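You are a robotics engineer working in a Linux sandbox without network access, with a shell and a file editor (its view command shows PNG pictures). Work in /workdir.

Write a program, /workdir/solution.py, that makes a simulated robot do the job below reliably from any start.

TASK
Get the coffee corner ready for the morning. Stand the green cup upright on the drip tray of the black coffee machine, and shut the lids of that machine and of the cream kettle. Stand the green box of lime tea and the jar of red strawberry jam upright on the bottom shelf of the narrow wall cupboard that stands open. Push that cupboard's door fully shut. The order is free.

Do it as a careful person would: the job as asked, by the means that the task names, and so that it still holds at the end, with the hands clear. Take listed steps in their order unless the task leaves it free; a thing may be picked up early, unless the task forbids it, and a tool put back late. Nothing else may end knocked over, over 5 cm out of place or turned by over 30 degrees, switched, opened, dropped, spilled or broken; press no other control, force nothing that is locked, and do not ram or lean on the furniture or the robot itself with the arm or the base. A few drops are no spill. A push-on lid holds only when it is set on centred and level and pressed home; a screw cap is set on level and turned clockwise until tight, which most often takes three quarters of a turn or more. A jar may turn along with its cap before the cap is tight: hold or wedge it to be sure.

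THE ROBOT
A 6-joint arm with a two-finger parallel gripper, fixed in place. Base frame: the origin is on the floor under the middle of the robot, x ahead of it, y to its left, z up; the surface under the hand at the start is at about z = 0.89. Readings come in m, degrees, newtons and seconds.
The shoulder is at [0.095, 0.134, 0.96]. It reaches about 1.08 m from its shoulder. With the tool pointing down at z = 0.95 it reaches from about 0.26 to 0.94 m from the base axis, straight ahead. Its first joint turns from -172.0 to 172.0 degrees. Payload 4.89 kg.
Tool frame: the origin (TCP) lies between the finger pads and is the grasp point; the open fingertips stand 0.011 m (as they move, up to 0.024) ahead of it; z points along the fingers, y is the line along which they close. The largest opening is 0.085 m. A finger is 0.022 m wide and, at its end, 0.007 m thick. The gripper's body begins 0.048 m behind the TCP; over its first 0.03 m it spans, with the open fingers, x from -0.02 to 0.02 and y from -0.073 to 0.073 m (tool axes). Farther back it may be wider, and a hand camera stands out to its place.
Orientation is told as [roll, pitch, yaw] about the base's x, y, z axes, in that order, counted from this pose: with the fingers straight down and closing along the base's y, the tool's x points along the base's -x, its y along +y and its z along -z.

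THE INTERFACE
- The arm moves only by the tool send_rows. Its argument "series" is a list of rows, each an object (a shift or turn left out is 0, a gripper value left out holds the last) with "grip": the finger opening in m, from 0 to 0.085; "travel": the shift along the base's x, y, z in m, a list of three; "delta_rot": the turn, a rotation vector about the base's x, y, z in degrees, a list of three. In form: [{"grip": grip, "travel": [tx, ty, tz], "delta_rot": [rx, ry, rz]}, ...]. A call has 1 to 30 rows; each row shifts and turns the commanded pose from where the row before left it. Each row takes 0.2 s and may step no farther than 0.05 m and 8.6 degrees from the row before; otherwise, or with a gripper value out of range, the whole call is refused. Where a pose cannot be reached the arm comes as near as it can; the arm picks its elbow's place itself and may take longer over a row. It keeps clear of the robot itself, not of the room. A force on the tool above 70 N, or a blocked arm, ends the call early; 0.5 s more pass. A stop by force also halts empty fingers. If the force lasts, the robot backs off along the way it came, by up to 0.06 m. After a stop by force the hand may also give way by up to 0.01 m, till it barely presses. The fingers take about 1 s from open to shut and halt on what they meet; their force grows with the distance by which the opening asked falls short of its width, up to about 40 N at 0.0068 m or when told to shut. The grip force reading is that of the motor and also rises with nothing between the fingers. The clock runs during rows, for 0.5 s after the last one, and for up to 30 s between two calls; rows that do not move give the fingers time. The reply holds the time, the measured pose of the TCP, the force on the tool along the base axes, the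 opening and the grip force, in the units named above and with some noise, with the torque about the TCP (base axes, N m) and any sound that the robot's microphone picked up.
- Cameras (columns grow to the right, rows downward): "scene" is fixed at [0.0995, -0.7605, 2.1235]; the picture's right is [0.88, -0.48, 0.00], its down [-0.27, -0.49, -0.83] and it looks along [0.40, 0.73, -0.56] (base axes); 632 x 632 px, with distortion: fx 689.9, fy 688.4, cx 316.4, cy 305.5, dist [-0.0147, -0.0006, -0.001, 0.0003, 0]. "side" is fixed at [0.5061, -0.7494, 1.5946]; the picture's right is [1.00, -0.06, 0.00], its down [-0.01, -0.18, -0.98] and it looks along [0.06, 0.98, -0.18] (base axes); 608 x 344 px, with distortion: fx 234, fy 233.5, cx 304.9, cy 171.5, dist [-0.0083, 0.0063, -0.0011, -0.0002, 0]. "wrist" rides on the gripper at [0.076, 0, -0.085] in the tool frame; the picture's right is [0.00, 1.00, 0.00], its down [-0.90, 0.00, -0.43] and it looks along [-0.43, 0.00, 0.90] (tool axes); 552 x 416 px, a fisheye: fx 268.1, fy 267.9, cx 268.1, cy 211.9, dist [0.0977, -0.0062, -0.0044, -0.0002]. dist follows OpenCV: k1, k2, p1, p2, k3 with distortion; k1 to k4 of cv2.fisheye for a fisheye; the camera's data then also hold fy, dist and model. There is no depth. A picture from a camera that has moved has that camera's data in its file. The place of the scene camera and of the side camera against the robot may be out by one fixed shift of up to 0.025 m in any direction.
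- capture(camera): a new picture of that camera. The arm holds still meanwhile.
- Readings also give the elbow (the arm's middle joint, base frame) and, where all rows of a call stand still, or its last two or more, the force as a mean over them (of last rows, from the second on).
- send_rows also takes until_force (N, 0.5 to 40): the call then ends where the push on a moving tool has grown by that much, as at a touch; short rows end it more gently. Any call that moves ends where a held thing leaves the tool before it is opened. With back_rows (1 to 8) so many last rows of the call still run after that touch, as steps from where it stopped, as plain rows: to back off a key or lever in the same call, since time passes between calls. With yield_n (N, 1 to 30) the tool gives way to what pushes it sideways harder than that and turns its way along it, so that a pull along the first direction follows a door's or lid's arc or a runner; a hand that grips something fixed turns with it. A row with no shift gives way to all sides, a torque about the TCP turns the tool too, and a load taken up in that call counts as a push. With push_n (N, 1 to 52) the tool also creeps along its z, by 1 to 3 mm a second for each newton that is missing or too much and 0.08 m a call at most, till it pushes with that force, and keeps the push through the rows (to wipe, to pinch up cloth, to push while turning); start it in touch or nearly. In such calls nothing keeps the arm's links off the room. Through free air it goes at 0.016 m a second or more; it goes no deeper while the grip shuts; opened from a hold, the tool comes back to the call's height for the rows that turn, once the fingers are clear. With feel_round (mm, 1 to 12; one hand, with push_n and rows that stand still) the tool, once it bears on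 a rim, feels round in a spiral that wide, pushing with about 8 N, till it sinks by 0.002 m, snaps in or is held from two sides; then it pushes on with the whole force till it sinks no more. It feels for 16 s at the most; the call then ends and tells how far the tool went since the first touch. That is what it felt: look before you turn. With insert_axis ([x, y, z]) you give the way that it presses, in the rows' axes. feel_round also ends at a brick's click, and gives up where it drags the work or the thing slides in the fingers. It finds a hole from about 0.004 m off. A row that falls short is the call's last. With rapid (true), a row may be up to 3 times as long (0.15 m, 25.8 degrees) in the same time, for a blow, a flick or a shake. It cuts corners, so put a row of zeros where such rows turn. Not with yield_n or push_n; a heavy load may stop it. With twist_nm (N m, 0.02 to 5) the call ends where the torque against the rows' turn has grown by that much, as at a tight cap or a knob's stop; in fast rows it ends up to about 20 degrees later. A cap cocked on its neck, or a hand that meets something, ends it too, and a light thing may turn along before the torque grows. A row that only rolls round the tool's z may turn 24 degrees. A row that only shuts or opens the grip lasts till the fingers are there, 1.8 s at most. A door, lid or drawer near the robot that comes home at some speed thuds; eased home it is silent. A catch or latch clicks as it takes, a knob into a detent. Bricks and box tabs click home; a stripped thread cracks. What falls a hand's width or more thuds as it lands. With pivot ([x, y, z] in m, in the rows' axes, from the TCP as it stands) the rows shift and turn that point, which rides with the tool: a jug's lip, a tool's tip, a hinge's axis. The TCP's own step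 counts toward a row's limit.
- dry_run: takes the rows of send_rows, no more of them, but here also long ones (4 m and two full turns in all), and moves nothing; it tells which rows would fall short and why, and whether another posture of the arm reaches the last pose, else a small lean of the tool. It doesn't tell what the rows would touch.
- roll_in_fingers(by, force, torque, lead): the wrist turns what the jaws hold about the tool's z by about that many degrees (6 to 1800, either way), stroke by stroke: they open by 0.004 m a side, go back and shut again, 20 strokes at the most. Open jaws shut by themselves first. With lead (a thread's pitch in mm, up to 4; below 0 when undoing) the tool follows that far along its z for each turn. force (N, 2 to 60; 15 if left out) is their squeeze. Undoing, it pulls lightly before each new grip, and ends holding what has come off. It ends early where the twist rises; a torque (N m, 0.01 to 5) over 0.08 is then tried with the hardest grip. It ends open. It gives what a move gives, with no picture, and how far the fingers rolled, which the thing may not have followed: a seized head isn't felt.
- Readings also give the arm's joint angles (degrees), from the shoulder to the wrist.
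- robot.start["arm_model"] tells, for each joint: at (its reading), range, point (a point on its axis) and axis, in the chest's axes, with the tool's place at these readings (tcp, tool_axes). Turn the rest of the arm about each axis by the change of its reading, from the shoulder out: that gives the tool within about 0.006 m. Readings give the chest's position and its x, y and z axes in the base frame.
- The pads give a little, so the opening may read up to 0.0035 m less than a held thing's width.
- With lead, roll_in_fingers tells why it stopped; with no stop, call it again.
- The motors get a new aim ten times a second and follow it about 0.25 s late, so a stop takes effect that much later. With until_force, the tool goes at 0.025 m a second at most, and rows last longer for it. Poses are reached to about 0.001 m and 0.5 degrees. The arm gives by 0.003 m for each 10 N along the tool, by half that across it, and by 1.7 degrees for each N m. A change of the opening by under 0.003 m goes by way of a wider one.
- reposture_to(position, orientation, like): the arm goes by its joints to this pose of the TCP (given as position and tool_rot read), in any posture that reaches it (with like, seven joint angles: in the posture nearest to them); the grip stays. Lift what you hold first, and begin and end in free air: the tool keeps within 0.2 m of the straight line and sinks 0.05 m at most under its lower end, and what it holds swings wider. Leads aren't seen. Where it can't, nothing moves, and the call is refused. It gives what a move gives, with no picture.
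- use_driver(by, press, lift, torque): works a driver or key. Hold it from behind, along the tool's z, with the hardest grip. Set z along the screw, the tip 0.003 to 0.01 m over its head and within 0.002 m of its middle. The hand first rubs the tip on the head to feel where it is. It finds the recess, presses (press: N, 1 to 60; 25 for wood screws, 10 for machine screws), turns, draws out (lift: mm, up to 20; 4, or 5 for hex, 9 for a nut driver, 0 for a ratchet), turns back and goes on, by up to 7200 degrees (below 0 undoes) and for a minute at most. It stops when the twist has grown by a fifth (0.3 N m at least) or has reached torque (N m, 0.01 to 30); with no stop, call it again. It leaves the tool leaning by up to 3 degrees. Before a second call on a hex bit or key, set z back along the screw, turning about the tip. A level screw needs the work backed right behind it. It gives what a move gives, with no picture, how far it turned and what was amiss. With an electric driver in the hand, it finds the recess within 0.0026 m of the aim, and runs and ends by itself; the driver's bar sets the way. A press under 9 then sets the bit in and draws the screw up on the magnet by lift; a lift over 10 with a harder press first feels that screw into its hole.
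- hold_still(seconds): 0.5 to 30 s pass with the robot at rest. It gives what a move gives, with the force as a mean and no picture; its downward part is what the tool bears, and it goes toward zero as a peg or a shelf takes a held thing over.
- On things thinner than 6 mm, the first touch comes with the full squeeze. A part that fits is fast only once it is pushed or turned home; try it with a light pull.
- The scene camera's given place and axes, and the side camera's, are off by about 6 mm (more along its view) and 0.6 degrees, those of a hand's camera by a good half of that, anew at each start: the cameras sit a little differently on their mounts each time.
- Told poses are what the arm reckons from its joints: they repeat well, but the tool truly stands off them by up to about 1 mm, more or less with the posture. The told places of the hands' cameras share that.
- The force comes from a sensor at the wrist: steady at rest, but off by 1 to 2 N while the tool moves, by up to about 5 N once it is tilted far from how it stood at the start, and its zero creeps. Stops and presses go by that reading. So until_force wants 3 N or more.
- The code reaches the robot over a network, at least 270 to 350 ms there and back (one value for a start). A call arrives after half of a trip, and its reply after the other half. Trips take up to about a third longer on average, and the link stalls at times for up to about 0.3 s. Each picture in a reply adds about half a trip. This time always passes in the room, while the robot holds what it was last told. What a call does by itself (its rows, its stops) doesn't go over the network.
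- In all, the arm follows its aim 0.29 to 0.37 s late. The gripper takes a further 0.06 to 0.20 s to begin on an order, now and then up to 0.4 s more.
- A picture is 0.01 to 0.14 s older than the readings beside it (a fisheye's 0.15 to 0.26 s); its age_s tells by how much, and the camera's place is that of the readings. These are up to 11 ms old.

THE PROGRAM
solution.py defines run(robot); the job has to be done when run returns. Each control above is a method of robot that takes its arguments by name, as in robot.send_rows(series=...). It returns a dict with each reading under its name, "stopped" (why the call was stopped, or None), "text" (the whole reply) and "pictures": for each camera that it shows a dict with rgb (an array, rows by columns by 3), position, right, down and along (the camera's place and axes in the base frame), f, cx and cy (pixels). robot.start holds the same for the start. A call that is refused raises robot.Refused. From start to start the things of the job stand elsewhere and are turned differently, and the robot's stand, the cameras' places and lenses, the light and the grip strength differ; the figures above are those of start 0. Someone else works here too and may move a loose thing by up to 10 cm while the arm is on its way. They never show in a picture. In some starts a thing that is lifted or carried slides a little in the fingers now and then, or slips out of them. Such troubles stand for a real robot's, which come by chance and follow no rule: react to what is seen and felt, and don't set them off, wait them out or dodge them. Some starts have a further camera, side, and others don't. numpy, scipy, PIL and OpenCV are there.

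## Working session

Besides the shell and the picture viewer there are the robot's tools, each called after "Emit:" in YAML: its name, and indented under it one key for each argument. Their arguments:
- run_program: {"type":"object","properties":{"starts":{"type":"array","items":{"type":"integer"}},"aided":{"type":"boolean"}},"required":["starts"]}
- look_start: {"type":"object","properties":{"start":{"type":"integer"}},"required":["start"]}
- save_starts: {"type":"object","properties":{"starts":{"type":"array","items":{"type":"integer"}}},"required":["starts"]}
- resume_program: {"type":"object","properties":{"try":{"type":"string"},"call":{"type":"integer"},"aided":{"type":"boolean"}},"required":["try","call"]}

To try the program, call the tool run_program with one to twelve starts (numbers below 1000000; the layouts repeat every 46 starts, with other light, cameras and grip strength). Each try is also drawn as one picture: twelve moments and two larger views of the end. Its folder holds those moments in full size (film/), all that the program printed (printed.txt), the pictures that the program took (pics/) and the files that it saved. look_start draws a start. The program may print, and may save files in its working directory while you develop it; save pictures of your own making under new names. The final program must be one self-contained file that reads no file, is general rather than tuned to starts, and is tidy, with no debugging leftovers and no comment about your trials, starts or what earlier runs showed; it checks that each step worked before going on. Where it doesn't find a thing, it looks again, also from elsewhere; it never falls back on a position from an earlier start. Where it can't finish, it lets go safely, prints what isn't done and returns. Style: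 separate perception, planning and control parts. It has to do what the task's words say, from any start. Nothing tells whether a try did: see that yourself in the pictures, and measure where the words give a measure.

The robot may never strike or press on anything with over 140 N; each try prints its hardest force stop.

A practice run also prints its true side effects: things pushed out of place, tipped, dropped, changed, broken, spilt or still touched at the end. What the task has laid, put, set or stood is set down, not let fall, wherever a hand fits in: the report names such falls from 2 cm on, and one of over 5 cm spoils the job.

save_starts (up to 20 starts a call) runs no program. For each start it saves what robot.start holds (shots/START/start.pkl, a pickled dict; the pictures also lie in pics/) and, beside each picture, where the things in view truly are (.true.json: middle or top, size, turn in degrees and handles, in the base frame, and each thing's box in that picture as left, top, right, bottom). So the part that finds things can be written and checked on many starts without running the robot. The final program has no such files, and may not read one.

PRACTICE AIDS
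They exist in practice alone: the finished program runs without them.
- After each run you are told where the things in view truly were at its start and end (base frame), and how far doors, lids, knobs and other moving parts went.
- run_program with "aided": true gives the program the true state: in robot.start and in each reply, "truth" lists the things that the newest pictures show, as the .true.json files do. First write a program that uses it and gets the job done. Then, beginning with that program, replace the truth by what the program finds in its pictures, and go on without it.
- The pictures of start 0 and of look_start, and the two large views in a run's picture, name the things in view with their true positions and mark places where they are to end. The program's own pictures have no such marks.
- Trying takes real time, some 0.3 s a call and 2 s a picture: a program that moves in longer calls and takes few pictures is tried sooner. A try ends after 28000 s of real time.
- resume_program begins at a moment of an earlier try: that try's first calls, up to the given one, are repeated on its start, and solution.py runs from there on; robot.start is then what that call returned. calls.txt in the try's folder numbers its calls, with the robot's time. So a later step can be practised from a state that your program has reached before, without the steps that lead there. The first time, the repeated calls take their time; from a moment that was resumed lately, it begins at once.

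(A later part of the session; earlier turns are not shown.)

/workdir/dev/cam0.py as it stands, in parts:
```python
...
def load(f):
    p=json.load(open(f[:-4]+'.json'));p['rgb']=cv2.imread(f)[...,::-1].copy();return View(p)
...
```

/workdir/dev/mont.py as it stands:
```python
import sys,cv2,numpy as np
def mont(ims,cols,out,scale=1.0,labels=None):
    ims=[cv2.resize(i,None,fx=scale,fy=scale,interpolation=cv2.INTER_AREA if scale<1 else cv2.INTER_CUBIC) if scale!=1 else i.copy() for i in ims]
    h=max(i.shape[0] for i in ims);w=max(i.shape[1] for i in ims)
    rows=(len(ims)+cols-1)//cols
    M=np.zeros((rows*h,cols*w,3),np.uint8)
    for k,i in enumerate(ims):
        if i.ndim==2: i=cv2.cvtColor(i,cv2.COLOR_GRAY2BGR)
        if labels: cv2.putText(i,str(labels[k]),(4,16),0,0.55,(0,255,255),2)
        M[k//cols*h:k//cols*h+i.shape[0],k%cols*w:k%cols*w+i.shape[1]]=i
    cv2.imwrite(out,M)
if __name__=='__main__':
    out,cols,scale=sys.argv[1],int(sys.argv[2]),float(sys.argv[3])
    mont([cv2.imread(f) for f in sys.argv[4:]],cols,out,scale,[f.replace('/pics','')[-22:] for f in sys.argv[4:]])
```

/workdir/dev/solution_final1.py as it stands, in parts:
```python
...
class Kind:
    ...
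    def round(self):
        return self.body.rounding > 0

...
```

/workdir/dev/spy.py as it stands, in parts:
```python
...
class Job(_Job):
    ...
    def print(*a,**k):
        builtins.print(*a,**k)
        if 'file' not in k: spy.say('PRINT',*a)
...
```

View /tmp/shelf.png

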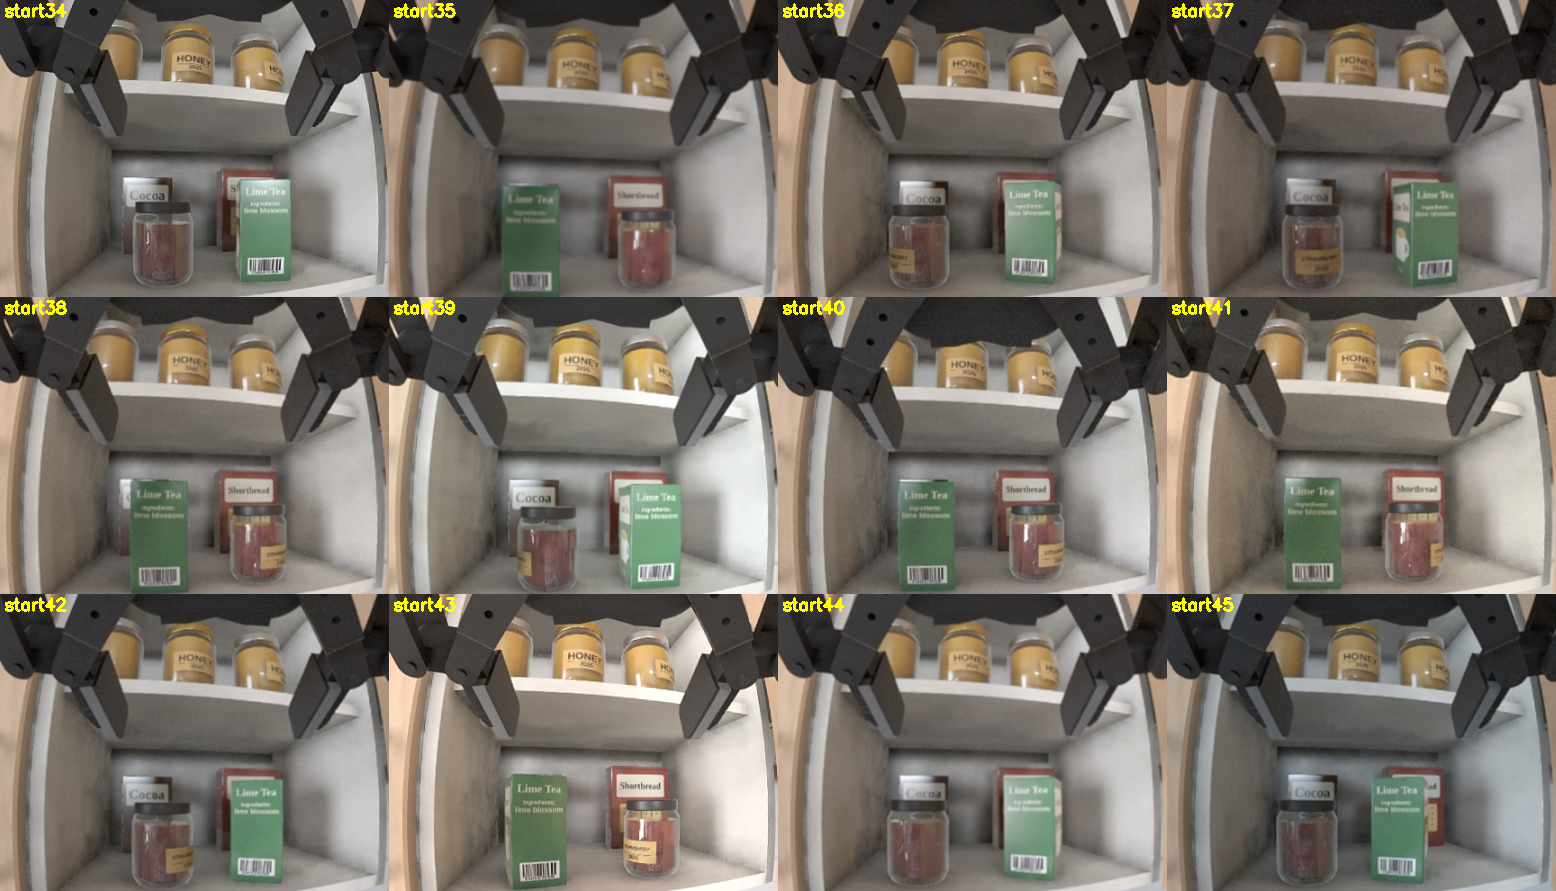

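```bash
cd /workdir; python3 - <<'E'
import sys,glob,json,cv2,numpy as np
sys.path.insert(0,'/workdir/dev')
from mont import mont
ims=[];labs=[]
for run in sorted(glob.glob('runs/033_start*')):
    p=sorted(glob.glob(run+'/film/11_*'))[0];im=cv2.imread(p);h,w=im.shape[:2]
    ims.append(im[int(.2*h):,:].copy());labs.append(run[-7:])
print(im.shape)
mont(ims,4,'/tmp/end.png',390/w,labs)
# cup foot against the tray's middle, from the run report
cups={34:(.626,.296,92,.63,.28),35:(.59,.262,94,.595,.245),36:(.628,.297,93,.63,.28),37:(.574,.272,-25,.559,.28),38:(.645,.274,-17,.63,.28),39:(.611,.238,-20,.595,.245),40:(.627,.293,95,.63,.28),41:(.283,.605,136,.297,.593),42:(.592,.263,98,.595,.245),43:(.552,.295,100,.559,.28),44:(.644,.274,-14,.63,.28),45:(.654,.256,125,.665,.245)}
print({s:round(1000*float(np.hypot(x-.0195*np.cos(np.radians(a))-u,y-.0195*np.sin(np.radians(a))-v))) for s,(x,y,a,u,v) in cups.items()})
for s in (35,44):
    print(s)
    for p in sorted(glob.glob(f'runs/033_start{s}/pics/*_wrist.json'))[8:]:
        j=json.load(open(p));print(p[-14:-11],np.round(j['position'],3).tolist(),round(j['along'][2],2),end=' | ')
    print()
E
```

```text
(400, 640, 3)
{34: 5, 35: 4, 36: 3, 37: 3, 38: 4, 39: 2, 40: 7, 41: 2, 42: 1, 43: 6, 44: 5, 45: 5}
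35
049 [0.438, -0.05, 1.249] -0.16 | 052 [0.297, -0.096, 1.206] -0.54 | 055 [0.34, -0.116, 1.066] -0.08 | 057 [0.362, -0.104, 1.01] -0.08 | 060 [0.379, -0.093, 0.968] -0.08 | 062 [0.406, -0.078, 0.95] -0.08 | 067 [0.439, -0.06, 0.961] -0.09 | 071 [0.511, 0.075, 1.556] -0.08 | 074 [0.642, 0.135, 1.549] -0.08 | 078 [0.51, 0.074, 1.56] -0.09 | 081 [0.296, -0.095, 1.205] -0.53 | 085 [0.374, -0.022, 1.075] -0.03 | 087 [0.399, -0.033, 1.021] -0.02 | 091 [0.419, -0.044, 0.98] -0.03 | 093 [0.448, -0.057, 0.963] -0.02 | 100 [0.481, -0.07, 0.975] -0.03 | 107 [0.398, 0.023, 1.26] -0.81 | 110 [0.513, -0.003, 1.076] -0.17 | 112 [0.499, 0.02, 1.019] -0.17 | 114 [0.488, 0.036, 0.975] -0.16 | 116 [0.474, 0.062, 0.954] -0.16 | 121 [0.457, 0.09, 0.961] -0.17 | 123 [0.413, 0.102, 0.973] -0.17 | 126 [0.499, 0.172, 0.966] -0.17 | 130 [0.414, 0.102, 0.973] -0.16 | 132 [0.399, 0.023, 1.26] -0.81 | 135 [0.508, 0.022, 1.272] -0.91 | 137 [0.508, 0.021, 1.201] -0.9 | 139 [0.508, 0.021, 1.146] -0.9 | 141 [0.507, 0.02, 1.111] -0.9 | 148 [0.508, 0.021, 1.1] -0.9 | 150 [0.496, 0.057, 1.109] -0.9 | 152 [0.495, 0.057, 1.084] -0.9 | 157 [0.496, 0.058, 1.146] -0.9 | 159 [0.399, 0.023, 1.26] -0.81 | 161 [0.329, 0.099, 1.088] -0.08 | 164 [0.354, 0.095, 1.033] -0.08 | 166 [0.376, 0.089, 0.989] -0.08 | 168 [0.404, 0.08, 0.973] -0.08 | 175 [0.439, 0.072, 0.982] -0.08 | 178 [0.457, 0.086, 1.578] -0.08 | 180 [0.559, 0.19, 1.573] -0.08 | 185 [0.457, 0.088, 1.579] -0.08 | 187 [0.439, -0.051, 1.249] -0.17 | 189 [0.456, 0.066, 1.591] 0.09 | 202 [0.338, 0.146, 1.301] 0.65 | 215 [0.336, 0.147, 1.3] 0.65 | 
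44
047 [0.474, -0.016, 1.249] -0.16 | 050 [0.331, -0.062, 1.204] -0.54 | 054 [0.297, 0.175, 1.01] -0.08 | 057 [0.314, 0.166, 0.968] -0.08 | 061 [0.434, 0.058, 1.26] -0.81 | 064 [0.306, 0.181, 1.066] -0.09 | 066 [0.328, 0.173, 1.011] -0.08 | 069 [0.347, 0.166, 0.968] -0.08 | 071 [0.378, 0.155, 0.95] -0.07 | 076 [0.413, 0.143, 0.96] -0.08 | 084 [0.533, -0.003, 1.167] -0.57 | 086 [0.306, 0.183, 1.064] -0.07 | 089 [0.328, 0.174, 1.011] -0.08 | 091 [0.348, 0.165, 0.968] -0.08 | 093 [0.377, 0.154, 0.95] -0.08 | 098 [0.413, 0.141, 0.96] -0.09 | 105 [0.331, -0.062, 1.205] -0.53 | 108 [0.507, 0.19, 1.077] -0.17 | 111 [0.483, 0.197, 1.019] -0.17 | 113 [0.464, 0.205, 0.975] -0.16 | 115 [0.433, 0.216, 0.954] -0.16 | 120 [0.404, 0.227, 0.96] -0.16 | 123 [0.401, 0.244, 0.972] -0.16 | 126 [0.51, 0.262, 0.966] -0.16 | 130 [0.402, 0.244, 0.974] -0.17 | 132 [0.33, -0.061, 1.205] -0.54 | 135 [0.487, -0.031, 1.271] -0.9 | 137 [0.487, -0.031, 1.201] -0.9 | 139 [0.488, -0.031, 1.146] -0.91 | 141 [0.487, -0.032, 1.11] -0.9 | 148 [0.487, -0.031, 1.1] -0.9 | 150 [0.551, -0.052, 1.109] -0.9 | 152 [0.55, -0.052, 1.084] -0.9 | 157 [0.55, -0.053, 1.146] -0.9 | 159 [0.331, -0.062, 1.205] -0.54 | 161 [0.428, -0.173, 1.036] 0.12 | 164 [0.45, -0.15, 0.986] 0.14 | 166 [0.468, -0.134, 0.948] 0.13 | 168 [0.492, -0.111, 0.938] 0.13 | 175 [0.519, -0.084, 0.954] 0.14 | 179 [0.523, 0.174, 1.552] 0.13 | 182 [0.666, 0.2, 1.544] 0.13 | 184 [0.665, 0.2, 1.556] 0.12 | 188 [0.522, 0.176, 1.561] 0.13 | 190 [0.332, -0.062, 1.206] -0.54 | 193 [0.373, -0.075, 1.066] -0.08 | 195 [0.39, -0.057, 1.01] -0.07 | 197 [0.404, -0.04, 0.968] -0.08 | 199 [0.425, -0.016, 0.95] -0.08 | 203 [0.448, 0.013, 0.96] -0.08 | 207 [0.544, 0.097, 1.556] -0.08 | 209 [0.618, 0.222, 1.551] -0.08 | 213 [0.544, 0.098, 1.556] -0.08 | 216 [0.474, -0.017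, 1.25] -0.16 | 218 [0.491, 0.101, 1.59] 0.09 | 230 [0.371, 0.181, 1.3] 0.65 | 241 [0.372, 0.181, 1.3] 0.65 | 
```

View /tmp/end.png

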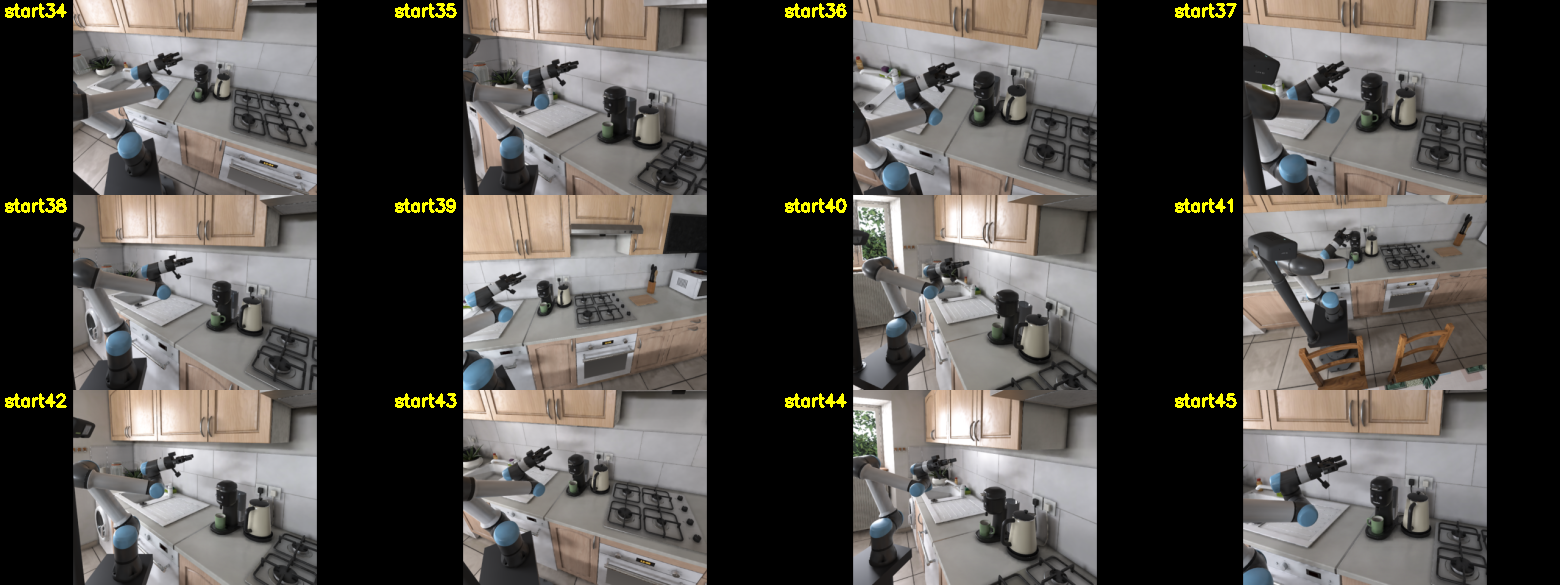

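```bash
cd /workdir; python3 - <<'E'
import sys,glob,json,cv2,numpy as np
sys.path.insert(0,'/workdir/dev')
from mont import mont
L=[(44,n) for n in (50,61,71,76,93,98,199,203)]+[(35,n) for n in (81,93,100,107)]
ims=[(255*(cv2.imread(f'runs/033_start{s}/pics/{n:03d}_wrist.png')[::-1,::-1][:,60:492]/255.)**0.7).astype(np.uint8) for s,n in L]
mont(ims,4,'/tmp/ev.png',0.9,L)
E
```

```text
(no output)
```

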